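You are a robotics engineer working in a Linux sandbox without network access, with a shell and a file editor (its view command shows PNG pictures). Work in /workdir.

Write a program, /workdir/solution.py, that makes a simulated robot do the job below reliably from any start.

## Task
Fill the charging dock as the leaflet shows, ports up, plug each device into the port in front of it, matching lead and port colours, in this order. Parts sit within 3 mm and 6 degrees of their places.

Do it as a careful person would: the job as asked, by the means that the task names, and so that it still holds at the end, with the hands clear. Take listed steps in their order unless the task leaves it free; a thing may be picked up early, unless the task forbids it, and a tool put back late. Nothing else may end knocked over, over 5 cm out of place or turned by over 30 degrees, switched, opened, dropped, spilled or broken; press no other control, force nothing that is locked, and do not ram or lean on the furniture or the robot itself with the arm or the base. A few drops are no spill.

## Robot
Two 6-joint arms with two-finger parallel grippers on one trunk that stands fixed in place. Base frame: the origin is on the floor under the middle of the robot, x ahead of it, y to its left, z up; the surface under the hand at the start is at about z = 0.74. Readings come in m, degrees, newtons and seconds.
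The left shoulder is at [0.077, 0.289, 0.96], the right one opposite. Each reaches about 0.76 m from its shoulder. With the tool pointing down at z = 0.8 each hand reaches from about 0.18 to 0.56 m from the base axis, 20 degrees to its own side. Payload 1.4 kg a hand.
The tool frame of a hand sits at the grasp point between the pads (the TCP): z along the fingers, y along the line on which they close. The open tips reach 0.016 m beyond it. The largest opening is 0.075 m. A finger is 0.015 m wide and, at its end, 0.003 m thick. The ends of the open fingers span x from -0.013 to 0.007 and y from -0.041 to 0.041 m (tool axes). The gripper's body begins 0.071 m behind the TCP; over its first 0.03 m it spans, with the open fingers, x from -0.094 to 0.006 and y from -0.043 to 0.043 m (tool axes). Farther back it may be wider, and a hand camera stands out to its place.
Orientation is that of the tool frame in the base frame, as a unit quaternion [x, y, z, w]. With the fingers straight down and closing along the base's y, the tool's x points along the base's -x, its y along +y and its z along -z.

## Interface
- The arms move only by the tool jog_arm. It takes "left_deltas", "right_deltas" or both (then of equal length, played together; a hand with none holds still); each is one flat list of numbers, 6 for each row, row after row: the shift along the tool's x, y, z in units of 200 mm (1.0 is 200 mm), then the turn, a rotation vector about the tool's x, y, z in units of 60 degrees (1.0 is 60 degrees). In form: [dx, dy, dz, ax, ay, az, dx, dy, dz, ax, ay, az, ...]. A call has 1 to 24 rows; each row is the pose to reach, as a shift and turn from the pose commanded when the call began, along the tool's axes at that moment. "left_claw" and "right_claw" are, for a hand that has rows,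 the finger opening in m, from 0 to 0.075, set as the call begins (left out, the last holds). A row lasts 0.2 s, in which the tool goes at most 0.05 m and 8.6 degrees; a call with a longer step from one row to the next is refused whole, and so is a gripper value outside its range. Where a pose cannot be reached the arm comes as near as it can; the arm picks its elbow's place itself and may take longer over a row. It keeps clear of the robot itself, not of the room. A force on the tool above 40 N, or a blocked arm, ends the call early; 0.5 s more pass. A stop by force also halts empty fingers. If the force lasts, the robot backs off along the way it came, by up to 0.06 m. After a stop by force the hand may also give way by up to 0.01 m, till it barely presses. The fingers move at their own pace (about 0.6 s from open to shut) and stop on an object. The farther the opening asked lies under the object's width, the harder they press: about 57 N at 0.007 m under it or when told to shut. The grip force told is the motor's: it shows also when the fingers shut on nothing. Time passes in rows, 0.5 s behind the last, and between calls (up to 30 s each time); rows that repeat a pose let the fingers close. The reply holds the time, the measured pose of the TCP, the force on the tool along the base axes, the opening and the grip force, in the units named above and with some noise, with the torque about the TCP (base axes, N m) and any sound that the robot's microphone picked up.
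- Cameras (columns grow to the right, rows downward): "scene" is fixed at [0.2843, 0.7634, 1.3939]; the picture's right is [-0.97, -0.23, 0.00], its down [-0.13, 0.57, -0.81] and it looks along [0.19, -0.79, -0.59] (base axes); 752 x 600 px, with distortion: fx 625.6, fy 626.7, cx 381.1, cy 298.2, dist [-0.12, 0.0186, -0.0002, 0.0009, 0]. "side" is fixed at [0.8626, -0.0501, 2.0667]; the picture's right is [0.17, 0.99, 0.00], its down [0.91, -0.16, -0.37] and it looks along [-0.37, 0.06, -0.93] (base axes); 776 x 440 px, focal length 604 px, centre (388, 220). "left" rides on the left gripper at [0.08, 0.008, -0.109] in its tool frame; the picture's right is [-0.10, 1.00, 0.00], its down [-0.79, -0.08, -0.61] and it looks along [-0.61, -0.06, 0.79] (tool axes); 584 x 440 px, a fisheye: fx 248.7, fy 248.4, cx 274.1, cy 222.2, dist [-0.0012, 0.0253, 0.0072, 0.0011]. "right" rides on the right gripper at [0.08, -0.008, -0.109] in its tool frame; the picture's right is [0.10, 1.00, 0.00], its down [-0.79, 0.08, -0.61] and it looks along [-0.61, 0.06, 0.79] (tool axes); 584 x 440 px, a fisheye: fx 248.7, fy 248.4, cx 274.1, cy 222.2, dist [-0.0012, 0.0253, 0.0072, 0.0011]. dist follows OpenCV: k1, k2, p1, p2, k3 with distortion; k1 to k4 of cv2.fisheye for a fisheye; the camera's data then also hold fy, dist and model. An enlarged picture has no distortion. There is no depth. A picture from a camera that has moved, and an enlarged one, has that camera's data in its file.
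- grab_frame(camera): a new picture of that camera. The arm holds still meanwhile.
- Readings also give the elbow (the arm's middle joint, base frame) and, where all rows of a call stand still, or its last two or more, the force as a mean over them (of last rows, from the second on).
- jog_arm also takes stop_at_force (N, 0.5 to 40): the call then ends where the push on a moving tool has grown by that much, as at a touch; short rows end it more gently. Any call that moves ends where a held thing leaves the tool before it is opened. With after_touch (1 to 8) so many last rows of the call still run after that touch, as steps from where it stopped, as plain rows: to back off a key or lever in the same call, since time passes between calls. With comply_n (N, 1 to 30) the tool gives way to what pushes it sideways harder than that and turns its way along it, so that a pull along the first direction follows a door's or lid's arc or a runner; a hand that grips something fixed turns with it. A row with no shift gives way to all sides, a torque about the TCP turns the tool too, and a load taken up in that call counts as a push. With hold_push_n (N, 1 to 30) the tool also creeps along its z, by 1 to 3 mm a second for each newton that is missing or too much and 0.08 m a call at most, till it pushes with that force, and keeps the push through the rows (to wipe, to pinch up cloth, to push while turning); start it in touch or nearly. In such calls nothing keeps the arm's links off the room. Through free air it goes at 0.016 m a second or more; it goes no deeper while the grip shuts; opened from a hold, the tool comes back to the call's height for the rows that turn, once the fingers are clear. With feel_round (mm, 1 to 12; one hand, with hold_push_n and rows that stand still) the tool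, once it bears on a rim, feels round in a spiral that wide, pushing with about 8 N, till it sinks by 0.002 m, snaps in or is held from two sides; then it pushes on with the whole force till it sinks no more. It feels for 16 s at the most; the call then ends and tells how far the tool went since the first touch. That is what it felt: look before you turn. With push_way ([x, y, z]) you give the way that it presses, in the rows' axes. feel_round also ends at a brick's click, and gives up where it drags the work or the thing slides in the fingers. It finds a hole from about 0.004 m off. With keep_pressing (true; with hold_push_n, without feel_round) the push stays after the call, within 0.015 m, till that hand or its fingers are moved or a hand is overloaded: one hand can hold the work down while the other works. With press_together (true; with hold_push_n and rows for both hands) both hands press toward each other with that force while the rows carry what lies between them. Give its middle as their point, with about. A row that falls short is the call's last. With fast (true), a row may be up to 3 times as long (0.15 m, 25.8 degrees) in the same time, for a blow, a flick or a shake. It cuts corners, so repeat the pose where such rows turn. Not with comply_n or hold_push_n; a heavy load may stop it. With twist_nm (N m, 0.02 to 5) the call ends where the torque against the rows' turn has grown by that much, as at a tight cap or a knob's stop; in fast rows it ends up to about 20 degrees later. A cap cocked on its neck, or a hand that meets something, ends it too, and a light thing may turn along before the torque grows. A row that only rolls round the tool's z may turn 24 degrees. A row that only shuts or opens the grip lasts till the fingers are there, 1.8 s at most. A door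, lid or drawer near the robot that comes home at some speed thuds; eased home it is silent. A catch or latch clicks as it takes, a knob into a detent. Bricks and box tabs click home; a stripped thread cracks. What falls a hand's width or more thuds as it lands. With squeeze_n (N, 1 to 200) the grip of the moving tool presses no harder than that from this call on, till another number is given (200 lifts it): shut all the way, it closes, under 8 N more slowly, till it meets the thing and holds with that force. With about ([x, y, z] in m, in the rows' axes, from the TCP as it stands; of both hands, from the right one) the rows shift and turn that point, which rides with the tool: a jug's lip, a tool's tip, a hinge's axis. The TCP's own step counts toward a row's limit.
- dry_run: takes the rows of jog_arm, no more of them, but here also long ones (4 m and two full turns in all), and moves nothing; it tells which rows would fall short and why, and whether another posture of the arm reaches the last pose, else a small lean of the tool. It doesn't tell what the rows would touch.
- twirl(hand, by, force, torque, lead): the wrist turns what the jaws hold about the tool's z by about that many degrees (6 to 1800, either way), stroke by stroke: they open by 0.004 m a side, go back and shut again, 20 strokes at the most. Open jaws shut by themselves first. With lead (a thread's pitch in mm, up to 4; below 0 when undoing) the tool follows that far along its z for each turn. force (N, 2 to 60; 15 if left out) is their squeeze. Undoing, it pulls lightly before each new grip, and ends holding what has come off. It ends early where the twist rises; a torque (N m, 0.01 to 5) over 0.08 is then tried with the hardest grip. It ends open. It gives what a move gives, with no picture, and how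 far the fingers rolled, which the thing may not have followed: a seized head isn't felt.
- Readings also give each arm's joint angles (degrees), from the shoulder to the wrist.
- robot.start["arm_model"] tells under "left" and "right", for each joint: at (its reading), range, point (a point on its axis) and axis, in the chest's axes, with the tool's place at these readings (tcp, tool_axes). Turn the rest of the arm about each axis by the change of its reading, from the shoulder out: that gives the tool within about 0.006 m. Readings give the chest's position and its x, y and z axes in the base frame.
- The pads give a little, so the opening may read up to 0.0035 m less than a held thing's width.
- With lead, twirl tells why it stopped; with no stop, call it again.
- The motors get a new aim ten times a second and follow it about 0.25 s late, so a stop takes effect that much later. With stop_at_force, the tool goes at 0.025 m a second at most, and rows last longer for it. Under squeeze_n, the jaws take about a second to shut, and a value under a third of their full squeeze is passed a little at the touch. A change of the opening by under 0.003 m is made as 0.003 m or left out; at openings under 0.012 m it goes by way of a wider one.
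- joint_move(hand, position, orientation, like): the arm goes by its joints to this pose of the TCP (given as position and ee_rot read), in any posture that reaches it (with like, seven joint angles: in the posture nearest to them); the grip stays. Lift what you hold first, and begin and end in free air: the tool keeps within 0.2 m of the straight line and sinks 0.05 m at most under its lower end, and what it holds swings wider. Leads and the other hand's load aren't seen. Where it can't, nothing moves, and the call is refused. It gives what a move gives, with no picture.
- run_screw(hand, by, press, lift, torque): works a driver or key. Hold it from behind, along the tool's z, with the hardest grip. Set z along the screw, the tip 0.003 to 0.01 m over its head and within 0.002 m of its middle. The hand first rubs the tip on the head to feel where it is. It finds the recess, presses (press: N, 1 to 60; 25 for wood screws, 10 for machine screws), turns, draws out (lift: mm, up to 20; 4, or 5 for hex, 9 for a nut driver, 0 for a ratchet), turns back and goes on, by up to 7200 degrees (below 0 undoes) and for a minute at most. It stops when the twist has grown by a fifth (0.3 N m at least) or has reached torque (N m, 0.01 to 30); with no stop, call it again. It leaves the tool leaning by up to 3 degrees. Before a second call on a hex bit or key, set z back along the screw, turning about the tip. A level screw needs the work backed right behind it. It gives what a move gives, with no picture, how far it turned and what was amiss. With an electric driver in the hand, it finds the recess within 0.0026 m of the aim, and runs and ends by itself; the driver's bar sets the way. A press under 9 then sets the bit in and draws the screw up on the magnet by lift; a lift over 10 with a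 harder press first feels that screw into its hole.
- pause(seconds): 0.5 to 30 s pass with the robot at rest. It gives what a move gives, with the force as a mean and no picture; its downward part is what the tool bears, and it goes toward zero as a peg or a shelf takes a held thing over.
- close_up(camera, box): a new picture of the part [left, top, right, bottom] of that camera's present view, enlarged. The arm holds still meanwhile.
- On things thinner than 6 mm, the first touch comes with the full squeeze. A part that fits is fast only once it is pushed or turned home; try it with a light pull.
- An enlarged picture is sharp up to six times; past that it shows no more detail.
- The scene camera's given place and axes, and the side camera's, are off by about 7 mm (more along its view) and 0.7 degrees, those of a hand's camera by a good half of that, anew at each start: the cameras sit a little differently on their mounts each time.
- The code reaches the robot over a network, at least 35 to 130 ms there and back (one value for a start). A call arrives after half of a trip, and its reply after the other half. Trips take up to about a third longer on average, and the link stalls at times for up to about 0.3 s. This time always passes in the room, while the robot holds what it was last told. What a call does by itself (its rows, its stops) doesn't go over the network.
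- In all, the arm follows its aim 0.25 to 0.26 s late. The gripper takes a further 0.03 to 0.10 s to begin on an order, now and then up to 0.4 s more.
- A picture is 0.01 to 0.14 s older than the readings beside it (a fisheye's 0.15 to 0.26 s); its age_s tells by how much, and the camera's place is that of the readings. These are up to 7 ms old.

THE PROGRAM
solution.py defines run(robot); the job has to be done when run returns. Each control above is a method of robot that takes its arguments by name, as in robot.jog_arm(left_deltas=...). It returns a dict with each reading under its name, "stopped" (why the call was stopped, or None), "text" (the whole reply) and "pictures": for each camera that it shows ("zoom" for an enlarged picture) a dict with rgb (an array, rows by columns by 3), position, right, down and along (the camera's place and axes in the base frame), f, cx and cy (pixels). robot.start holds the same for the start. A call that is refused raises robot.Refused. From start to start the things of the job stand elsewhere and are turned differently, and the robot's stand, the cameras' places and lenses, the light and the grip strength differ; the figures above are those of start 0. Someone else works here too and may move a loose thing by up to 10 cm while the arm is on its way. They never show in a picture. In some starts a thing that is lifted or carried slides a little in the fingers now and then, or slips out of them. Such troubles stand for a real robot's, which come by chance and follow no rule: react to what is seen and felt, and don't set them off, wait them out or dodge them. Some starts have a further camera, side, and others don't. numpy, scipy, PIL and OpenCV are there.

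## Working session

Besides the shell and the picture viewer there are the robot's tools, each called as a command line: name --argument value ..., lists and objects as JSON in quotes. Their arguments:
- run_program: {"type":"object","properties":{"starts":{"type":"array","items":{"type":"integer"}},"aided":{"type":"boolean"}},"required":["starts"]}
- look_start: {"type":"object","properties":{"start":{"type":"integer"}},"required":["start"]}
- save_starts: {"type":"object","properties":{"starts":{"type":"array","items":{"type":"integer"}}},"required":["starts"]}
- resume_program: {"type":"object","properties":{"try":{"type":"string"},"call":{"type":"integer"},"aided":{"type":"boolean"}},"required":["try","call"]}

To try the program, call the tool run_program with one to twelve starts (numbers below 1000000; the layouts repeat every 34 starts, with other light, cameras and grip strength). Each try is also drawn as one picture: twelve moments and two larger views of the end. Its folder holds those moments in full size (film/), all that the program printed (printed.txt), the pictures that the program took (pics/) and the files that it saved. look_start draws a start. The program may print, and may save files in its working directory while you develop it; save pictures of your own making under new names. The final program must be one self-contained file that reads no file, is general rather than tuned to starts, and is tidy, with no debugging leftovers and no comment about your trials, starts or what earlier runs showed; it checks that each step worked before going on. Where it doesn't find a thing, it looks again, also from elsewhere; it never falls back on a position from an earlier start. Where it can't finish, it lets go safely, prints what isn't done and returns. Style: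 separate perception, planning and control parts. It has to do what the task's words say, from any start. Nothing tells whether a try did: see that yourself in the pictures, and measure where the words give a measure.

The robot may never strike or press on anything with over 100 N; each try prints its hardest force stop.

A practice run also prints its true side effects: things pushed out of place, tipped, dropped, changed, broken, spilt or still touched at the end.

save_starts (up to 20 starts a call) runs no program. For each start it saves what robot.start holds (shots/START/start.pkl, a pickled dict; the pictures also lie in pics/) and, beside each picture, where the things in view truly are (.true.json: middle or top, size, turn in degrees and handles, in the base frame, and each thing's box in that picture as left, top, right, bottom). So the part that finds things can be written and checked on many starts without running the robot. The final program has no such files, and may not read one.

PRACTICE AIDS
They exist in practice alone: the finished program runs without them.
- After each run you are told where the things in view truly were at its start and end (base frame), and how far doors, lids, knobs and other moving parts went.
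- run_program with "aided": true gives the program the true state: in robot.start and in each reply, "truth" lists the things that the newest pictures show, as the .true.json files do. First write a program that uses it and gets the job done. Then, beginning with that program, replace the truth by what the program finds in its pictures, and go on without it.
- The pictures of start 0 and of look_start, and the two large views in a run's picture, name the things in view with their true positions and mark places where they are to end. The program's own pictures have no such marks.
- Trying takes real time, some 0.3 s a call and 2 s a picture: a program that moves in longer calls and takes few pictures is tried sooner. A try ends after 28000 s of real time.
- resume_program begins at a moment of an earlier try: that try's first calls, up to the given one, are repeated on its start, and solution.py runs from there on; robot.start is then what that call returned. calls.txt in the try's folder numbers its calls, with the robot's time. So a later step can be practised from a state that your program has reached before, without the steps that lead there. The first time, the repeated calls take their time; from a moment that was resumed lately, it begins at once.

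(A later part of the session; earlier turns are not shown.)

```bash
cd /workdir && cat src/80_hands.py
```

```text
# ======================================================================
# Control: picking up and putting in
# ======================================================================

TAPS = np.vstack([np.zeros(3), turn(Z, np.array([180, 60, 300, 0, 120, 240])) @ X])
SWAY = np.c_[np.interp(range(19), (-1, 2, 9, 18), (0, 1, 1, 0))] * (turn(Z, 45.0 * np.arange(19)) @ X)
SOCKET_STROKES = [(-22 * MM * way, 9 * MM * way) for way in (X, -X, Y, unit(X - Y))]
PORT_STROKES = [(-30 * MM * way, 45 * MM * way) for way in (-Y, Y, -0.5 * X, 0.5 * X, -Y)]
PRESSES = (5, 0), (10, 0), (10, 3.5), (15, 0), (20, 0), (13, 5), (24, 0), (28, 0), (18, 6), (32, 0), (36, 0)


@dataclass
class Hold:
    """A part in a hand, with the `opening` that the fingers read when the grip was last checked.

    The grip is `sure` once it has been seen from two sides, and `clarity` is how well the part's place showed at the last look.
    A plug may be `caught_in` a socket that it was pressed onto.
    """
    arm: Arm
    part: Part
    grip: Grip
    opening: float
    sure: bool = False
    clarity: float = 0.0
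    caught_in: Place = None
    setbacks: int = 0
    watched_from: tuple = ()

    @property
    def frame(self):
        """Where the part is."""
        return self.arm.tool @ inverse(self.grip.tool)

    @property
    def has_turned(self):
        return abs(self.arm.opening - self.opening) > (1.2 if self.part.shape.is_plug else 3.7) * MM

    def seen_at(self, frame):
        self.grip = Grip(inverse(frame) @ self.arm.tool, self.grip.width)
        self.arm.load = replace(self.arm.load, points=apply(inverse(self.grip.tool), self.part.shape.skin()))

    def bearing(self, frame, forces):
        """The aims at which the part stays at a pose and pushes with each of some forces."""
        return self.arm.chain.bearing(frame @ self.grip.tool, frame[:3, 3], forces)


class Hands:
    """Moves one part at a time, and checks each step by sight and by the arm's readings."""

    def __init__(self, scene, eyes):
        self.scene, self.eyes, self.hold = scene, eyes, None

    def seize(self, arm, part, grip, play):
        """Closes the fingers on a part. Tells False if a close look shows that it needs another grip."""
        self.eyes.call(arm)
        above = lambda height: shifted(part.grip_frame @ grip.tool, height * way_out(part.frame, part.grip_frame @ grip.tool))
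        arm.reopen(grip.opening(play), self.scene.obstacles())
        arm.travel(above(STAND_OFF), self.scene.obstacles())
        planned = part.grip_frame
        seen = self.eyes.measure(arm, part)
        if not seen:
            self.eyes.insist(part)
        distance, angle = apart(planned, part.grip_frame)
        if distance > 8 * MM or angle > 8 or arm.planner.slack(above(np.c_[[0, 26]] * MM)).min() < 0.5:
            return False
        if not seen:
            self.eyes.call(arm)
            arm.travel(above(STAND_OFF), self.scene.obstacles())
            self.eyes.measure(arm, part)
        arm.slide(above(26 * MM))
        arm.settle(above(0 if part.standing else 4 * MM), 0.6)
        free = arm.force[2]
        for height in () if part.standing else (-3, 0, 2):
            arm.slide(above(height * MM), 2.5 * MM)
            if arm.force[2] < free + 13:
                break
        grip = grip.closed_at(inverse(part.grip_frame) @ arm.tool)
        arm.set_fingers(0.0)
        print("  gripped", arm.opening * 1000, grip.width * 1000, arm.force)
        if part.is_loose_plug:
            grip = grip.rolls(part.shape, arm.opening)[0]
        if abs(arm.opening - grip.width) > 3.7 * MM:
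            self.release(arm, grip.opening(play), part.frame)
            raise Setback(f"the fingers missed the {part.shape.name}")
        self.hold = Hold(arm, part, grip, arm.opening)
        arm.load = Load(apply(inverse(grip.tool), part.shape.skin()))
        return True

    def lift(self):
        arm, part = self.hold.arm, self.hold.part
        if part.shape.is_plug:
            lead = self.scene.lead_of(part)
            lead.stir()
            lead.haunt = lead.port.frame[:3, 3] * (1, 1, 0) + (-0.1, -0.1, TABLE_Z)
            arm.load.tether, arm.load.leash = lead.tether(part), LEASH
        rise = part.depth + 25 * MM
        part.forget()
        arm.slide(shifted(arm.aim, rise * Z), 5 * MM)
        self.examine_hold()

    def check_hold(self):
        """It is a setback if the held part has left the fingers or turned in them."""
        arm, shape = self.hold.arm, self.hold.part.shape
        if arm.opening < 0.6 * MM:
            arm.load, self.hold = NO_LOAD, None
            arm.set_fingers(PINCH_OPENING)
            raise Setback(f"the {shape.name} slipped out")
        if self.hold.has_turned:
            raise Setback(f"the {shape.name} turned in the fingers")

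    def examine_hold(self):
        hold = self.hold
        hold.opening = hold.arm.opening
        self.check_hold()
        if hold.part.shape.is_plug:
            self.eyes.examine(hold)

    def take_stock(self):
        """After a surprise: finds out whether a part is still in the fingers, and how."""
        if self.hold is not None:
            self.hold.setbacks += 1
            self.hold.arm.set_fingers(0.0)
            with contextlib.suppress(Setback):
                self.examine_hold()

    def release(self, arm, opening, frame):
        """Opens the fingers and backs them off a part."""
        arm.set_fingers(opening)
        arm.load, self.hold = NO_LOAD, None
        arm.slide(shifted(arm.aim, STAND_OFF * way_out(frame, arm.aim)), 7 * MM)

    def hover(self, frame):
        """Brings the held part to a little above a pose, from higher up, so that the joints' friction acts one way."""
        arm, tools = self.hold.arm, shifted(frame @ self.hold.grip.tool, np.c_[[15, 15, 13, 11, 9]] * MM * Z)
        arm.play(np.concatenate([line(arm.aim, tools[0], 6 * MM), tools[1:]]))

    def align(self, place, mouth):
        """Looks at the held part above a pose, and again after a big correction. Tells whether its place was seen."""
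        seen = False
        for _ in range(3):
            self.hover(mouth)
            self.check_hold()
            expected = self.hold.frame
            seen = self.eyes.gauge(self.hold, place) or seen
            print("  align", gap(mouth, self.hold.frame) * U)
            if np.all(np.abs(gap(expected, self.hold.frame)) < spreads(4, 3)):
                break
        return seen

    def brush(self, mouth, stroke):
        """Sweeps the held plug's tip low across its port, along as much of a stroke as there is room for, to push any cord off it."""
        hold, arm = self.hold, self.hold.arm
        low, shares = shifted(mouth @ hold.grip.tool, 1.8 * MM * Z), np.linspace(1, 0, 6)

        def farthest(offset):
            tools = shifted(low, np.c_[shares] * offset)
            free = arm.planner.clearance(shifted(tools, 6 * MM * Z), self.scene.solids(), arm.opening, arm.load) > 2 * MM
            free &= (arm.planner.clearance(tools, arm.partner.solids(), arm.opening) > 12 * MM) & (arm.planner.slack(tools) > 2)
            return tools[np.argmax(free | (shares == 0))]

        start, end = map(farthest, stroke)
        for corner in shifted(start, 13 * MM * Z), shifted(start, 3 * MM * Z), start:
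            arm.make_up(inverse(hold.grip.tool), 0.7)
            arm.slide(corner, 5 * MM)
            print("  brush", gap(mouth, hold.frame) * U, arm.force)
        arm.slide(end, 5 * MM)
        print("  brush", gap(mouth, hold.frame) * U, arm.force)

    def home_in(self, mouth, place=None, stroke=None):
        """Brings the held part to just above a pose in small steps that make up for the arm's lag, with a last look at a place."""
        hold = self.hold
        if stroke is None:
            self.hover(mouth)
        else:
            self.brush(mouth, stroke)
        for distance in (5.8, 4.3, 2.8, 1.8, 0.8, 0.3, 0):
            if distance == 1.8 and place is not None:
                self.eyes.gauge(hold, place)
            if distance < 0.8 and np.abs(gap(mouth, hold.frame)[:2]).max() < 0.55 * MM:
                break
            offset = (1.2 + min(distance, 2.3)) * Z + max(distance - 2.3, 0) * (Z if stroke is None else unit(stroke[1]))
            hold.arm.make_up(inverse(hold.grip.tool), 0.7)
            hold.arm.slide(shifted(mouth @ hold.grip.tool, offset * MM), 6 * MM)
            print("  home", gap(mouth, hold.frame) * U, hold.arm.force)

    def tap_in(self, place, mouth, scatter):
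        """Dips the held part into the mouth of its place, each time a little elsewhere, till it goes in."""
        hold = self.hold
        for aside in TAPS * scatter:
            self.home_in(shifted(mouth, aside), None if aside.any() else place)
            hold.arm.play(shifted(mouth @ hold.grip.tool, aside + np.c_[[1, 0, -1, -2, -3.5, -5, -6]] * MM * Z))
            print("  tap", aside[:2] * 1000, gap(mouth, hold.frame) * U, hold.arm.force)
            if (hold.frame - mouth)[2, 3] < -3.7 * MM:
                return True
        return False

    def set_down(self, frame):
        """Lowers the held part till it bears, then takes the push off. Tells whether it got all the way down."""
        hold, arm = self.hold, self.hold.arm
        home = frame @ hold.grip.tool
        give = (hold.bearing(frame, -Z) @ inverse(hold.grip.tool) - frame)[:3, 3]
        pushing = shifted(home, -np.c_[[2, 4, 5]] * MM * (0.25 * Z + 0.75 * give / give[2]))
        arm.play(np.concatenate([line(arm.aim, home, 2.5 * MM), pushing]))
        print("  down", gap(frame, hold.frame) * U, arm.force)
        height = (hold.frame - frame)[2, 3]
        arm.slide(shifted(home, max(height - MM, -3 * MM) * Z))
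        return height < 3.5 * MM

    def push(self, frame, since, newtons, sway=0):
        """Brings the held plug's downward push from one force to another, and then adds a side force that goes round.

        Tells what is left of the push: nothing if the arm was stopped.
        """
        forces = -np.c_[np.linspace(since, newtons, max(4, int(abs(newtons - since) / 6) + 2))] * Z
        try:
            self.hold.arm.play(self.hold.bearing(frame, np.vstack([forces, forces[-1] + sway * SWAY]) if sway else forces))
        except Stop as setback:
            print("  STOP", setback)
            return 0
        return newtons

    def press_home(self, mouth, frame):
        """Presses the held plug onto its port, harder and harder, and sways it now and then. Tells whether it is heard to snap in."""
        hold, arm = self.hold, self.hold.arm
        entered, pushed = shifted(mouth, -2.5 * MM * Z), 0
        arm.heard.discard("snap")
        arm.slide(entered @ hold.grip.tool, 1.2 * MM)
        print("  dip", gap(frame, hold.frame) * U, arm.force)
        for newtons, sway in PRESSES:
            pushed = self.push(entered, pushed, newtons, sway)
            print("  press", newtons, sway, gap(frame, hold.frame) * U, arm.force, arm.heard)
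            missed = (hold.frame - frame)[2, 3] < -(6 + 0.5 * newtons) * MM
            if "snap" in arm.heard or missed or not pushed or np.linalg.norm(arm.force) > 32:
                break
        if "snap" in arm.heard:
            entered, pushed = frame, self.push(frame, pushed, min(newtons + 3, 20))
        self.push(entered, self.push(entered, pushed, pushed / 2), 0)
        print("  down", gap(frame, hold.frame) * U, arm.force, "snap" in arm.heard)
        return "snap" in arm.heard

    def reseat(self, place):
        """Presses the held plug into a port that it stands in already, and leaves it there."""
        frame = min(place.frame @ HALF_TURNS, key=lambda frame: apart(frame, self.hold.frame)[1])
        self.leave(place, frame, self.press_home(frame @ pose(4 * MM * Z), frame))

    def unplug(self):
        """Pulls the held plug, harder and harder, till it is heard to pop out."""
        hold, frame, pushed = self.hold, self.hold.frame, 0
        for newtons in (10, 17, 24, 31):
            pushed = self.push(frame, pushed, -newtons)
            print("  pull", newtons, gap(frame, hold.frame) * U, hold.arm.force, hold.arm.heard)
            if "pop" in hold.arm.heard:
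                hold.arm.heard.discard("pop")
                return self.lift()
        self.push(frame, pushed, 0)
        self.reseat(hold.part.place)
        raise Setback(f"the {hold.part.shape.name} does not come out")

    def hand_over(self, frame, grip):
        """Holds the plug out at a pose, where the other hand takes it in a grip."""
        hold, giver, taker, obstacles = self.hold, self.hold.arm, self.hold.arm.partner, self.scene.obstacles()
        self.eyes.call(giver)
        taker.reopen(grip.opening(TAKING_PLAY), obstacles)
        giver.travel(frame @ hold.grip.tool, obstacles, pace=0.7)
        self.check_hold()
        frame, tool = hold.frame, taker.planner.toward(frame @ grip.tool, hold.frame @ grip.tool)
        taker.travel(tool @ pose(-STAND_OFF * Z), obstacles)
        for distance in (14 * MM, 0):
            frame = self.eyes.spot(hold, frame)
            tool = taker.planner.toward(tool, frame @ grip.tool)
            taker.settle(tool @ pose(-distance * Z), 0.5)
        grip = grip.closed_at(inverse(frame) @ taker.tool)
        taker.set_fingers(0.0)
        print("  taken", taker.opening * 1000, grip.width * 1000, taker.force)
        if abs(taker.opening - grip.width) > 2.5 * MM:
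            self.back_off(taker, grip.opening(TAKING_PLAY))
            raise Setback(f"the {taker.name} hand missed the {hold.part.shape.name}")
        self.hold = Hold(taker, hold.part, grip, taker.opening)
        taker.load, giver.load = giver.load, NO_LOAD
        self.hold.seen_at(self.hold.frame)
        self.back_off(giver, hold.grip.opening(RELEASE_PLAY))
        self.examine_hold()

    def back_off(self, arm, opening):
        arm.set_fingers(opening)
        arm.slide(arm.aim @ pose(-STAND_OFF * Z), 7 * MM)

    def carry(self, mouth):
        """Takes the held part to above a pose."""
        hold, arm = self.hold, self.hold.arm
        self.eyes.call(arm)
        obstacles = self.scene.obstacles(hold.part)
        above = shifted(mouth @ hold.grip.tool, np.c_[[20, 35, 50, 65]] * MM * Z)
        room = arm.planner.rooms(above, obstacles, arm.opening, arm.load)[:, 0]
        room = np.where(arm.planner.slack(above) > 2, np.minimum(room, Planner.MARGIN), -1)
        arm.travel(above[room.argmax()], obstacles, pace=0.7)
        self.check_hold()

    def plug_in(self, place, mouth, frame):
        """Lines the held plug up and presses it, time after time, till it snaps in. Tells whether it did.

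        Later tries brush across the port first, each another way. The first two press only if the port is in plain sight.
        After a press in vain a device may hang on the plug, till its socket is seen again.
        """
        hold, arm = self.hold, self.hold.arm
        self.eyes.post_watcher(hold, place)
        if not any(self.align(place, shifted(mouth, rise * MM * Z)) for rise in (0, 18)) and not hold.sure:
            return False
        for attempt, stroke in enumerate([None, *(SOCKET_STROKES if place.is_socket else PORT_STROKES)]):
            self.home_in(mouth, place, None if hold.caught_in else stroke)
            print("  TRY", attempt, hold.sure, round(hold.clarity, 2), hold.caught_in is not None)
            if attempt >= 2 or hold.caught_in or (hold.clarity > 0.75 and (hold.sure or not place.is_socket)):
                if self.press_home(mouth, frame):
                    return True
                hold.sure, hold.caught_in = False, place if place.is_socket and not hold.has_turned else None
            clear = shifted(mouth @ hold.grip.tool, 12 * MM * Z)
            arm.slide(clear, 5 * MM)
            for _ in range(2):
                arm.catch_up(clear, 6 * MM, 1.8)
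            self.eyes.post_watcher(hold, place)
            self.align(place, mouth)
        return False

    def slot_in(self, place, mouth, frame):
        """Lines the held part up and lowers it, time after time, till it gets all the way down. Tells whether it did."""
        for scatter in np.linspace(0.9, 2.1, 7) * MM:
            self.align(place, mouth)
            if (not place.depth or self.tap_in(place, mouth, scatter)) and self.set_down(frame):
                return True
        return False

    def put(self, place, frame):
        hold, shape, mouth = self.hold, self.hold.part.shape, frame @ pose(place.depth * Z)
        self.carry(mouth)
        if not (self.plug_in if shape.is_plug else self.slot_in)(place, mouth, frame):
            hold.arm.slide(shifted(mouth @ hold.grip.tool, (12 if hold.caught_in else 20) * MM * Z), 5 * MM)
            raise Setback(f"the {shape.name} does not go in")
        self.leave(place, frame, shape.is_plug)

    def leave(self, place, frame, snapped):
        """Lets go of the held part in its place and, unless it has snapped in, looks whether it stays there."""
        hold, part = self.hold, self.hold.part
        part.frame, part.place, part.snapped = frame, place, snapped
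        self.release(hold.arm, hold.grip.opening(RELEASE_PLAY), frame)
        if not snapped and not self.eyes.measure(hold.arm, part, 2.0):
            self.eyes.insist(part)
        part.snapped = snapped or (part.shape.is_plug and self.eyes.is_home(part))
        if part.sits_in(self.scene.pockets):
            part.frame = frame

    def lay_aside(self, frame):
        """Sets the held part on the table by feel. Where it comes to rest has to be seen anew."""
        hold = self.hold
        self.carry(frame)
        hold.arm.slide(shifted(frame @ hold.grip.tool, -4 * MM * Z), 4 * MM)
        self.release(hold.arm, hold.grip.opening(RELEASE_PLAY), frame)

    def let_down(self):
        """Lowers the held part straight down till it touches something, and lets go of it there."""
        hold = self.hold
        with contextlib.suppress(Setback):
            hold.arm.slide(shifted(hold.arm.aim, (TABLE_Z - hold.arm.tool[2, 3]) * Z), 5 * MM, stop_at_force=10)
        self.release(hold.arm, hold.grip.opening(RELEASE_PLAY), hold.frame)

    def nudge(self, arm, plug, grip, way):
        """Tips a device past upright, with the open fingers around its plug, so that its foot slides under it; then eases it back."""
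        start, end, middle = shifted(plug.frame @ grip.tool, np.c_[[-5, 18, 1]] * MM * way)
        self.eyes.call(arm)
        arm.reopen(grip.opening(CAGE_PLAY), self.scene.obstacles())
        arm.travel(start @ pose(-STAND_OFF * Z), self.scene.obstacles())
        arm.slide(start, 7 * MM)
        arm.slide(end, 2.5 * MM)
        arm.slide(middle, 0.8 * MM)
        arm.slide(middle @ pose(-STAND_OFF * Z), 4 * MM)

    def touch_down(self, arm, tool, opening):
        """Sets the fingertips on the table by feel. Tells how far above the pose the arm then aims."""
        self.eyes.call(arm)
        arm.reopen(opening, self.scene.obstacles())
        arm.travel(shifted(tool, STAND_OFF * Z), self.scene.obstacles())
        arm.slide(shifted(tool, 18 * MM * Z), 6 * MM)
        for height in (13, 9):
            arm.make_up()
            arm.slide(shifted(tool, height * MM * Z), 3 * MM)
        free = arm.force[2]
        for height in range(1, -16, -3):
            arm.slide(shifted(tool, height * MM * Z), 3 * MM)
            print("  touch", height, (arm.tool - tool)[:3, 3] * 1000, arm.force, free)
            if arm.force[2] > free + 6:
                break
        return height * MM

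    def rake(self, arm, lead, stroke):
        """Draws a cord closer with the shut fingers."""
        height = self.touch_down(arm, stroke[0], 0.0)
        lead.stir()
        arm.play(shifted(stroke, (height + MM) * Z))
        arm.slide(shifted(stroke[-1], STAND_OFF * Z))

    def pinch(self, arm, tool):
        """Takes a cord lightly and lifts it a little. So light a grip may be reported as lost: the squeeze tells whether it holds."""
        self.touch_down(arm, tool, PINCH_OPENING)
        for goal, claw in (arm.aim, PINCH_WIDTH), (shifted(tool, 6 * MM * Z), None), (shifted(tool, 20 * MM * Z), None):
            with contextlib.suppress(Stop):
                arm.slide(goal, 5 * MM, rest=3, claw=claw)
            print("  pinched", arm.opening * 1000, arm.squeeze)
        return arm.squeeze > 3

    def tug(self, arm, lead, pinch, lifted, load, laying):
        """Lifts a lead by its cord and lays it down elsewhere."""
        held = self.pinch(arm, pinch)
        lead.stir()
        try:
            if not held:
                raise Setback(f"the fingers missed the {lead.colour} lead")
            lead.tugs += 1
            arm.load, lead.haunt = load, lead.waiting_spot - 0.02 * lead.outward
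            arm.slide(lifted)
            arm.travel(laying[0], self.scene.obstacles(), pace=0.5)
            arm.play(np.concatenate([laying[[0] * 6], laying]))
            print("  laid", arm.opening * 1000, arm.squeeze)
        finally:
            arm.load = NO_LOAD
            arm.set_fingers(PINCH_OPENING)
            arm.slide(shifted(arm.aim, STAND_OFF * Z))
```

```bash
cd /workdir && cat src/72_eyes.py
```

```text
# ======================================================================
# Control: looking
# ======================================================================

KINDRED = {"grey": "white", "wood": "yellow"}
DOCK_PATTERN = lattice((-0.06, 0.05), (-0.11, 0.11), [0])


class FixedCamera:
    """A camera of the room."""

    def __init__(self, robot, name, arms):
        self.robot, self.name, self.arms = robot, name, arms
        self.lens = View(robot.start["pictures"][name])
        self.error = np.eye(4)

    def posed(self, picture):
        view = View(picture, self.lens.table)
        view.frame = self.error @ view.told
        view.blockers = self.ready().blockers
        return view

    def ready(self):
        """The camera as it is now, for telling what it would see."""
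        self.lens.frame = self.error @ self.lens.told
        self.lens.blockers = [solid for arm in self.arms for solid in arm.solids()]
        return self.lens

    def glance(self):
        return self.posed(self.robot.grab_frame(camera=self.name)["pictures"][self.name])

    def look(self, points, margin=6):
        box = self.ready().box_around(points, margin)
        return self.posed(self.robot.close_up(camera=self.name, box=box)["pictures"]["zoom"])

    def register(self, dock):
        """Corrects the camera's pose by the dock."""
        view = self.look(apply(dock, DOCK_PATTERN), 25)
        model = DOCK_EDGES.placed(inverse(view.frame) @ dock)
        seen = search_dock(view)[1]
        start = view.frame if seen is None else seen @ inverse(dock) @ view.frame
        fit = fit_pose([view], lambda *_: model, view.frame, spreads([8, 8, 12], 1.0), (7 * MM, *FINE_REACHES), start)
        print("register", self.name, fit.support, gap(view.frame, fit.frame) * U)
        if fit.support > 0.35:
            self.error = view.frame @ inverse(fit.frame) @ self.error


class Eyes:
    """Brings cameras to bear on things, and keeps them calibrated."""

    def __init__(self, robot, arms, scene):
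        self.arms, self.scene = arms, scene
        self.fixed = [FixedCamera(robot, name, arms) for name in ("scene", "side") if name in robot.start["pictures"]]

    def park(self, arm):
        rest = pose((0.24, arm.chain.side * 0.52, 0.99), hand_rotation(arm.chain.side * 30, 10))
        if apart(arm.tool, rest)[0] > 0.04:
            if not self.scene.surveyed:
                arm.rise(self.scene.obstacles())
            arm.travel(rest, self.scene.obstacles())

    def call(self, arm):
        """Clears the table for one arm."""
        self.park(arm.partner)

    def dock_in(self, view):
        """The dock's fit in a view, without any guess."""
        score, frame = search_dock(view)
        if score < 0.9:
            return Fit(frame, np.zeros((6, 6)), 0.0, 0)
        return fit_pose([view], lambda *_: DOCK_EDGES, frame, spreads([15, 15, 1], [0.3, 0.3, 4]), (6 * MM, *FINE_REACHES[:3]))

    def find_dock(self):
        def views():
            yield from (camera.glance() for camera in self.fixed)
            for arm, y in itertools.product(self.arms[::-1], (-0.1, 0.1, -0.3)):
                yield from (arm.glance() for _ in self.tour(arm, np.array([0.48, y, TABLE_Z]), (0.3, 0.42), 50, 1))

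        for view in views():
            fit = self.dock_in(view)
            if fit.support > 0.5:
                self.scene.set_dock(flat_pose(*fit.frame[:2, 3], TABLE_Z + DOCK_SIZE[2], yaw_of(fit.frame)))
                return
        raise Setback("the dock is nowhere to be seen")

    def tour(self, arm, target, distances, elevation, count, subject=()):
        """Brings a hand's camera to look at a point, time after time, from sides that differ as much as they can."""
        obstacles = self.scene.obstacles()
        tools = arm.planner.viewpoints(target, distances, obstacles, arm.opening, elevation)
        eyes = (tools @ arm.calibration.mount)[:, :3, 3]
        clear = in_sight(target, eyes, [solid for solid in self.scene.solids(*subject) if solid.distance(target) > 0], -MM)
        if not clear.any():
            return
        self.call(arm)
        tools, sights = tools[clear], unit(eyes[clear] - target)
        angles = arm.chain.solve(tools)[0] * Planner.EFFORT
        effort = lambda: np.linalg.norm(angles - arm.chain.solve(arm.tool)[0] * Planner.EFFORT, axis=-1)
        traits = np.c_[sights, angles / 120]
        chosen = [np.argmin(effort() / 400 - sights[:, 2])]
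        while len(chosen) < min(count, len(tools)):
            chosen.append(np.linalg.norm(traits[:, None] - traits[chosen], axis=-1).min(1).argmax())
        while chosen:
            tool = tools[chosen.pop(0)]
            if arm.planner.slack(tool) > 2:
                arm.travel(tool, obstacles)
                yield
            chosen.sort(key=effort().__getitem__)

    def seat_camera(self, arm):
        """Measures how the camera sits on the hand, by the fingers."""
        for opening in (0.02, WIDE_OPEN):
            arm.set_fingers(opening)
            view = arm.look(apply(arm.tool, lattice([0.007], np.array([-1, 1]) * (opening / 2 + 0.012), (0.02, -0.035))))
            view.frame, view.blockers = np.eye(4), []
            fit = fit_pose([view], lambda *_: finger_edges(arm.opening), inverse(arm.calibration.mount),
                           spreads(5, 0.6), (8 * MM, 6 * MM, *FINE_REACHES))
            if fit.support > 0.6:
                carry = adjoint(inverse(fit.frame))
                arm.calibration.add_seat(inverse(fit.frame), carry.T @ fit.information @ carry)

    def sight_dock(self, arm):
        """Learns where the hand truly is from one picture of the dock."""
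        dock = self.scene.dock
        view = arm.look(apply(dock, DOCK_PATTERN), 15)
        starts = (search_dock(view, rise * MM)[1] for rise in (0, 10, -10, 20, -20))
        for start in itertools.chain([dock], starts):
            fit = fit_pose([view], lambda *_: DOCK_EDGES, dock, spreads(30, 8), (6 * MM, *FINE_REACHES), start)
            if fit.support > 0.62:
                print("sight", round(fit.support, 2), gap(dock, fit.frame) * U)
                arm.calibration.add_sighting(arm.reading, dock @ inverse(fit.frame) @ view.frame, dock, fit.information)
                return
        print("sight failed")

    def calibrate(self, arm):
        self.seat_camera(arm)
        target = self.scene.dock[:3, 3] + 0.02 * Z + 0.04 * arm.chain.side * Y
        for count in (8, 4, 4):
            for _ in self.tour(arm, target, (0.22, 0.34), 30, count):
                self.sight_dock(arm)
            if len(arm.calibration.sightings) >= 6:
                return
        raise Setback(f"the {arm.name} hand's camera does not make out the dock")

    def overview(self, arms):
        """Wide pictures from above of the table before some arms."""
        views = []
        for arm in sorted(arms, key=lambda arm: abs(arm.tool[1, 3])):
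            arm.rise(self.scene.obstacles())
            for x, y in ((0.36, 0.0), (0.52, 0.1), (0.52, 0.35), (0.33, 0.35)):
                target = np.array([x, y * arm.chain.side, TABLE_Z + 0.04])
                views += [arm.glance() for _ in self.tour(arm, target, (0.28, 0.42), 48, 1, self.scene.parts)]
        self.park(arm)
        views += [camera.glance() for camera in self.fixed]
        return views

    def evidence(self, views, part):
        others = [other for other in self.scene.parts if other is not part and other.frame is not None]
        tint = part.shape.body.tint
        alike = [other.solid for other in others if KINDRED.get(other.shape.body.tint, other.shape.body.tint) == KINDRED.get(tint, tint)]
        alike += [Solid.box(lead.port.frame @ pose(lead.port.depth * Z), RING_SIZE) for lead in self.scene.leads if lead.colour == tint]
        veils = ("grey", "black") if part is self.scene.rack else ()
        return [Evidence(view, tint, self.scene.solids(part), alike + self.scene.stand, veils) for view in views]

    def find_rack(self, views):
        """Finds the rack, and by what stands in it which way round it is."""
        scene = self.scene
        found = search(RACK, self.evidence(views, scene.rack), (*TABLE_AREA[0], TABLE_Z + 6 * MM),
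                       (*TABLE_AREA[1], TABLE_Z + RACK.size[2]), STANDING)
        if not found or found[0][0] < 0.15:
            raise Setback("the rack is nowhere to be seen")
        contents = {part: part.place.seat for part in scene.within(scene.rack_slots)}
        frames = found[0][1] @ HALF_TURNS
        scores = sum((agreement(part.shape, frames @ seat, self.evidence(views, part), 4 * MM)
                      for part, seat in contents.items() if part.shape is not DIVIDER), np.zeros(2))
        members = [(RACK, np.eye(4))] + [(part.shape, seat) for part, seat in contents.items()]

        def model(view, frame):
            solids = [shape.solid(frame @ seat) for shape, seat in members]
            return Edges.join([shape_edges(shape, view, frame @ seat, solids[:k] + solids[k + 1:] + scene.solids()).placed(seat)
                               for k, (shape, seat) in enumerate(members)])

        fit = fit_pose(views, model, frames[scores.argmax()], spreads([8, 8, 0.1], [0.01, 0.01, 3]), (9 * MM, 6 * MM, 4 * MM, 3 * MM))
        print("rack", round(found[0][0], 2), round(fit.support, 2), fit.frame[:3, 3] * 1000, yaw_of(fit.frame))
        scene.set_rack(fit.frame)

    def likely_poses(self, views, part):
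        """Searches the table for a part, first as it would stand, then in any pose. Gives merits and poses."""
        evidence, shape, found = self.evidence(views, part), part.shape, []
        corners = (*TABLE_AREA[0], TABLE_Z + 3 * MM), (*TABLE_AREA[1] - 0.1 * (shape is DIVIDER), TABLE_Z + shape.size[2])
        for stances in (STANDING, LYING)[shape is DIVIDER:]:
            for score, frame, _ in search(shape, evidence, *corners, stances, tumbling=stances is LYING):
                fit = fit_part(views, shape, frame, pose(apply(frame, shape.body.centre)), spreads([6, 6, 0.5], [0.3, 0.3, 8]),
                               self.scene.solids(part), WIDE_REACHES[1:4])
                found.append((score + fit.support * min(fit.count / 300, 1), fit.frame))
            found.sort(key=lambda entry: -entry[0])
            if found and found[0][0] > 0.9:
                break
        print("find", shape.name, [(round(f[0], 2), f[1][:3, 3] * 1000) for f in found[:3]])
        return found

    def find(self, views, part):
        for merit, frame in self.likely_poses(views, part)[:4]:
            part.frame = frame
            if (merit > 0.9 and part.standing) or self.confirm(part, 3):
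                return
        part.frame = None
        raise Setback(f"the {part.shape.name} is nowhere to be seen")

    def survey(self):
        """Finds the rack and all dividers and devices that are not in the dock."""
        scene = self.scene
        views = self.overview(self.arms)
        loose = [part for part in scene.devices[::-1] + scene.dividers if not part.depth]
        for part in [scene.rack, *loose, *scene.within(scene.rack_slots)]:
            part.frame = None
        self.find_rack(views)
        for part in loose:
            self.find(views, part)
        for view in views[::-1]:
            scene.note_bare(view)
        scene.surveyed = True

    def close_views(self, target, half_width, count):
        """Close pictures, from above and from several sides, of what lies around a point."""
        around, views = target + CUBE * (2 * half_width, 2 * half_width, 0.02), []
        arms = sorted(self.arms, key=lambda arm: arm.chain.side * (0.1 - target[1]))
        for (farthest, elevation), arm in itertools.product(((0.23, 52), (0.33, 36)), arms):
            if len(views) < 2:
                tour = self.tour(arm, target, half_width + np.array([0.13, farthest]), elevation, count - len(views), self.scene.plugs)
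                views += [arm.look(around) for _ in tour]
        return views

    def plug_options(self, lead, spot):
        """Takes a close look at a spot. Gives merit, pose and plug for each way in which a lost plug may lie there."""
        views, solids = self.close_views(spot, 0.055, 2), self.scene.solids()
        for plug in lead.lost_plugs if views else ():
            for merit, frame in plug_poses(plug.shape, views, self.evidence(views, plug), spot, solids):
                spine = apply(frame, np.c_[[0.1, 0.5, 1.0]] * plug.shape.size[2] * Z)
                room = np.min([spine[:, 2] - TABLE_Z + 2 * MM] + [solid.distance(spine) for solid in solids])
                if lead.place_at(plug, frame) or room > -MM:
                    for view in views: NOTES.append(("option", view.call, plug.shape.name, frame, merit))
                    yield merit, frame, plug

    def sweeps(self, lead):
        """Sets of pictures, each with the corners of the room that it is good for: at a lead's haunts, then everywhere."""
        for middle, half_width in lead.haunts:
            low, high = middle[:2] + np.c_[[-1.2, 1.2]] * half_width
            yield self.close_views(middle, half_width, 3), (*low, TABLE_Z + 4 * MM), (*high, middle[2] + 0.08)
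        for arms in (self.arms[1:], self.arms):
            yield self.overview(arms), (*TABLE_AREA[0], TABLE_Z + 4 * MM), (*TABLE_AREA[1], TABLE_Z + 0.07)

    def find_plugs(self, lead):
        """Searches for a lead's loose plugs, farther and farther afield and less and less choosy."""
        lead.stir()
        options, least_merit = [], 1.12 if lead.colour == "white" else 1.3
        for views, low, high in self.sweeps(lead):
            looked_at = []
            for view in views[::-1]:
                self.scene.note_bare(view)
            for spot in blobs(lead.narrow.shape, self.evidence(views, lead.lost_plugs[0]), low, high, 5):
                if lead.can_reach(spot) and all(np.linalg.norm(spot - other) > 0.03 for other in looked_at):
                    looked_at.append(spot)
                    print("  spot", lead.colour, spot * 1000)
                    options += self.plug_options(lead, spot)
                    if lead.adopt(options, least_merit):
                        return
            least_merit = max(least_merit - 0.11, 0.98)
            if lead.adopt(options, least_merit):
                return

    def find_cord(self, lead):
        """Points at which a lead's cord lies free on the table behind its loose plugs, and its direction there."""
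        behind = [plug.middle + 0.09 * unit(plug.frame[:3, 2] * (1, 1, 0)) for plug in lead.loose_plugs if plug.frame is not None]
        middle = np.r_[np.mean(behind, 0)[:2], TABLE_Z] if behind else None
        views = behind and self.close_views(middle, 0.11, 3)
        if not views:
            return [], []
        points, yaws = cord_points(views, lead.colour, middle - 0.13, middle + 0.13, self.scene.solids())
        behind_plugs = lead.distance_to_tips(points) > 0.055
        return points[behind_plugs], yaws[behind_plugs]

    def anchored(self, view, place, others, shift_mm):
        """Sets a view right by a device's socket, or else by the edges around a place. Tells how well that went, from 0 to 1."""
        by_edges = lambda: float(anchor(view, self.scene.landmarks(place, view), others, shift_mm))
        return (anchor_at_socket(view, place.mouth, others, 3.0) or by_edges() / 2) if place.is_socket else by_edges()

    def post_watcher(self, hold, place):
        """Brings the free hand's camera to where it sees a held plug and its port from the side, each time from another."""
        arm, target, scene = hold.arm.partner, place.mouth[:3, 3], self.scene
        holder = [solid.placed(pose(target - hold.frame[:3, 3] + 4 * MM * Z)) for solid in hold.arm.solids()]
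        tools = np.concatenate([arm.planner.viewpoints(target, distances, scene.obstacles() + holder + hold.arm.solids(), arm.opening, 24)
                                for distances in ((0.23, 0.3), (0.28, 0.36))])
        eyes = (tools @ arm.calibration.mount)[:, :3, 3]
        points = target + lattice((-0.005, 0.005), [0], (0.002, 0.008))
        clear = np.all([in_sight(point, eyes, scene.solids() + holder) for point in points], 0)
        if clear.any():
            tools, eyes, sights = tools[clear], eyes[clear], unit(eyes[clear] - target)
            costs = np.abs(np.abs(sights @ hold.arm.tool[:3, 1]) - 0.85) + 0.5 * np.abs(sights[:, 2] - 0.52) + 0.5 / arm.planner.slack(tools)
            costs -= 0.4 * np.mean([in_sight(point, eyes, scene.solids() + scene.stalks()) for point in [*points, *(points + 0.012 * Z)]], 0)
            costs -= 8 * arm.planner.clearance(tools, [solid.placed(pose(y * Y)) for solid in holder for y in (-0.03, 0.03)], arm.opening)
            costs += sum(0.3 * np.exp(-np.sum((sights - tried) ** 2, 1) / 0.2 ** 2) for tried in hold.watched_from)
            hold.watched_from += (sights[costs.argmin()],)
            print("  WATCH", len(clear), clear.sum(), sights[costs.argmin()], costs.min().round(2))
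            with contextlib.suppress(Setback):
                arm.travel(tools[costs.argmin()], scene.obstacles())

    def side_views(self, cameras, shape, frame, place):
        """Pictures from those of some cameras that see a part's lower end and what it is to go into, each with how well."""
        scene, skin = self.scene, shape.skin()
        points = apply(frame, skin)
        for camera in cameras:
            if camera.ready().sees(points[skin[:, 2] < (0.3 if shape.is_plug else 0.5) * shape.size[2]], scene.solids()).mean() > 0.5:
                view = camera.look(points, 20)
                clarity = self.anchored(view, place, [*scene.solids(place.host), shape.solid(frame)], 2.0)
                if clarity:
                    yield view, clarity

    def measure(self, arm, part, shift_mm=6.0):
        """Takes a close look at a part that isn't held, and updates its pose. Tells whether it was seen."""
        scene, shape, place = self.scene, part.shape, part.place
        others = scene.solids(part)
        view = arm.look(apply(part.frame, shape.skin()), 22 if part.depth else 12)
        pivot, prior = pose(part.middle), spreads([shift_mm, shift_mm, 2.5], [0.6, 0.6, shift_mm])
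        slack = prior * 1.5 if place or part.standing else spreads(1.5 * shift_mm, 8)
        if part.is_loose_plug:
            pivot, prior, slack = plug_pivot(shape, part.frame), spreads([4, 4, 0.6], [8, 2, 6]), spreads([5, 5, 0.6], [20, 2, 10])
        elif part.depth and self.anchored(view, place, scene.solids(place.host), min(shift_mm, 4.0)):
            arm.trust(view)
            pivot, prior = place.frame @ pose(place.depth / 2 * Z), spreads([0.6, 0.6, 2.0 if shape.is_plug else 0.4], [2.5, 1.0, 1.0])
            slack = spreads([1, 1, 3], [4, 5, 2])
        fit = best_fit([view], shape, part.frame, pivot, prior, slack, others, 0.62 if part.depth and not shape.is_plug else 0.86)
        share = colour_share([view], shape, fit.frame, others)
        print("  measure", shape.name, round(fit.support, 2), fit.count, round(share, 2), gap(part.frame, fit.frame) * U)
        NOTES.append(("fit", view.call, shape.name, fit.frame))
        if fit.support < (0.72 if share < 0.4 else 0.55) or fit.count < 25:
            return False
        part.frame = port_up(view, shape, fit.frame, others) if shape.has_port else fit.frame
        return True

    def visits(self, part):
        """Gives an arm each time that its camera has been brought to another good view of a part."""
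        target = apply(part.frame, (0, 0, 0.8 * part.shape.size[2]))
        for arm in sorted(self.arms, key=lambda arm: np.linalg.norm(arm.tool[:3, 3] - target)):
            yield from (arm for _ in self.tour(arm, target, (0.17, 0.32), 35, 3, [part]))

    def confirm(self, part, looks=1):
        """Measures a part from wherever it can be seen well. Tells whether it is there."""
        sightings = (arm for arm in self.visits(part) if self.measure(arm, part))
        return len(list(itertools.islice(sightings, looks))) > 0

    def insist(self, part):
        """It is a setback if a part is not to be seen from anywhere at the place where it should be."""
        if not self.confirm(part):
            part.forget()
            raise Setback(f"the {part.shape.name} is not where it was")

    def sees_home(self, arm, part):
        """Whether a close look shows a part just where it was put in."""
        shape, place, others = part.shape, part.place, self.scene.solids(part)
        view = arm.look(apply(place.frame, shape.skin()), 30)
        anchor(view, self.scene.landmarks(place, view), self.scene.solids(place.host), 4.0)
        fit = fit_part([view], shape, place.frame, place.mouth, spreads([0.8, 0.8, 1.5], 1.5), others)
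        least_support, leeway = (0.62, 2.2 * MM) if shape.is_plug else (0.3, 7 * MM)
        print("  seated", shape.name, round(fit.support, 2), round(colour_share([view], shape, fit.frame, others), 2), gap(place.frame, fit.frame) * U)
        NOTES.append(("fit", view.call, shape.name, fit.frame))
        return fit.support > least_support and apart(place.frame, fit.frame)[0] < leeway and colour_share([view], shape, fit.frame, others) > 0.5

    def is_home(self, part):
        return any(self.sees_home(arm, part) for arm in self.visits(part))

    def lean_of(self, plug):
        """How far a device's plug is seen to be off its place, across the pocket, as the device leans."""
        scene, device = self.scene, plug.place.host
        around = np.vstack([apply(device.frame, device.shape.skin()), plug.tail])
        views = [camera.look(around, 25) for camera in self.fixed]
        views += [arm.look(around, 40) for arm in itertools.islice(self.visits(device), 2)]
        views = [view for view in views if self.anchored(view, device.place, scene.solids(), 3.0)] or views
        hinge, leans = device.frame @ pose(device.depth / 2 * Z), np.arange(-5, 5.1, 0.25)
        frames = hinge @ pose(rotation=turn(X, leans)) @ inverse(hinge) @ plug.frame
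        scores = agreement(plug.shape, frames, self.evidence(views, plug), 2 * MM) - 0.01 * np.abs(leans)
        for e in self.evidence(views, plug): s_ = agreement(plug.shape, frames, [e], 2 * MM); print("  lean", e.view.call, leans[s_.argmax()], s_[::4])
        return (inverse(plug.frame) @ frames[scores.argmax()])[1, 3] * plug.frame[:3, 1]

    def inspect(self):
        """Looks at every seated plug if one was heard to pop out, and forgets where that one was."""
        if any("pop" in arm.heard for arm in self.arms):
            for arm in self.arms:
                arm.heard.discard("pop")
            for plug in self.scene.plugs:
                if plug.snapped and not self.is_home(plug):
                    print("GONE", plug.shape.name)
                    plug.forget()

    def examine(self, hold):
        """Finds how a plug has settled in the fingers: it may have rolled or be pinched across its corners."""
        arm, shape = hold.arm, hold.part.shape
        view, options = arm.look(apply(hold.frame, shape.skin()), 40), []
        for grip in hold.grip.rolls(shape, arm.opening):
            guess = arm.tool @ inverse(grip.tool)
            pivot = pose(apply(guess, shape.body.centre), view.frame[:3, :3])
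            fit = best_fit([view], shape, guess, pivot, spreads(0.5, 0.8), spreads([0.5, 4, 0.5], 3), [], 0.6, tries=3)
            options.append((fit.support, fit.frame if fit.support > 0.55 else guess, grip.width))
        _, frame, width = max(options, key=lambda option: option[0])
        print("  examine", round(arm.opening * 1000, 1), np.array([option[0] for option in options]), gap(hold.frame, frame) * U)
        NOTES.append(("fit", view.call, shape.name, frame))
        hold.grip = replace(hold.grip, width=width)
        hold.seen_at(frame)

    def spot(self, hold, guess):
        """Where the free hand's camera sees a plug that the other hand holds out; the guess if it doesn't make it out."""
        shape, middle = hold.part.shape, pose(hold.part.shape.body.centre)
        view = hold.arm.partner.look(apply(guess, shape.skin()), 22)
        pivot = pose(apply(guess, shape.body.centre), view.frame[:3, :3])
        rig = [solid.placed(hold.grip.tool) for solid in gripper_solids(hold.grip.width)]
        view.blockers = hold.arm.partner.solids()[-len(rig):]
        fit = best_fit([view], replace(shape, cover=rig), guess, pivot, spreads([3, 3, 0.6], [1.2, 1.2, 2]),
                       spreads([4, 4, 0.6], [2, 2, 5]), [], 0.7)
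        print("  offered", round(fit.support, 2), fit.count, gap(pivot, fit.frame @ inverse(guess) @ pivot) * U)
        NOTES.append(("fit", view.call, shape.name, fit.frame))
        shift, angle = apart(hold.frame @ middle, fit.frame @ middle)
        plausible = shift < 9 * MM and angle < 12
        return fit.frame if fit.count >= 15 and fit.support > (0.4 if plausible else 0.75) else guess

    def gauge(self, hold, place):
        """Measures how a part sits in the hand and, near a deep place, where the hand is. Tells whether the place was seen."""
        scene, arm, shape = self.scene, hold.arm, hold.part.shape
        others = scene.solids()
        views = [arm.look(apply(hold.frame, shape.skin()), 40 if place.is_socket else 22)]
        hold.clarity = anchored = place.depth and self.anchored(views[0], place, [*scene.solids(place.host), shape.solid(hold.frame)], 3.0)
        if anchored:
            arm.trust(views[0])
        if place.depth and not shape.is_plug:
            views += [view for view, _ in self.side_views(self.fixed, shape, hold.frame, place)]
        prior = spreads([1.5, 0.4, 1.5], [0.8, 2, 0.8]) if len(views) > 1 else spreads([0.5, 0.4, 0.5], [0.8, 0.6, 0.8])
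        fit = best_fit(views, shape, hold.frame, arm.tool @ pose(PAD), prior, spreads([4, 0.5, 4], [1, 9, 1]), others,
                       0.8 if len(views) > 1 else -1 if hold.sure else 0.6)
        share = colour_share(views[:1], shape, fit.frame, others)
        print("  gauge", shape.name, len(views), round(fit.support, 2), fit.count, round(share, 2), gap(hold.frame, fit.frame) * U)
        for view in views: NOTES.append(("fit", view.call, shape.name, fit.frame))
        seen = fit.support > (0.6 if share < 0.35 and not shape.is_plug else 0.45)
        if seen:
            hold.seen_at(fit.frame)
        seen_from_side = shape.is_plug and self.gauge_from_side(hold, place, views[0])
        hold.sure = hold.sure or (seen and seen_from_side)
        if anchored and shape in WIDE_PLUGS:
            hiding = [*others, shape.solid(hold.frame)]
            print("  cord", cord_across_ring(views[0], place.mouth, hiding), cord_above_port(views[0], place.mouth, shape.body.tint, hiding))
            if max(cord_across_ring(views[0], place.mouth, hiding), cord_above_port(views[0], place.mouth, shape.body.tint, hiding)) > 0.06:
                hold.clarity = 0.0
        if anchored or hold.clarity > 0.8:
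            hold.caught_in = None
        if fit.count >= 15 and not (seen or seen_from_side or hold.sure):
            raise Setback(f"the {shape.name} is not in the hand as it should be")
        return anchored

    def gauge_from_side(self, hold, place, own):
        """Measures what the hand's own view tells badly: how far off the port is, and the plug's lean. Tells whether it could."""
        arm, shape, tip = hold.arm, hold.part.shape, hold.frame[:3, 3]
        sight = unit(tip - own.eye)
        across = unit(np.cross(arm.tool[:3, 1], sight))
        pivot = pose(tip, np.c_[across, np.cross(sight, across), sight])
        for view, clarity in self.side_views([arm.partner, *self.fixed], shape, hold.frame, place):
            fit = best_fit([view], shape, hold.frame, pivot, spreads([0.6, 0.3, 2.5], [0.3, 2.5, 0.3]),
                           spreads([0.6, 0.3, 4], [0.3, 7, 0.3]), self.scene.solids() + self.scene.stalks(), 0.7)
            print("  side", round(fit.support, 2), fit.count, gap(hold.frame, fit.frame) * U)
            NOTES.append(("fit", view.call, shape.name, fit.frame))
            hold.clarity = max(hold.clarity, clarity)
            if fit.support > 0.5:
                farther = (apply(fit.frame @ hold.grip.tool, PAD) - apply(arm.tool, PAD)) @ sight
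                own.frame = shifted(own.frame, (farther - np.clip(farther / 2, -MM, MM)) * sight)
                arm.trust(own)
                hold.seen_at(fit.frame)
                return True
        return False
```

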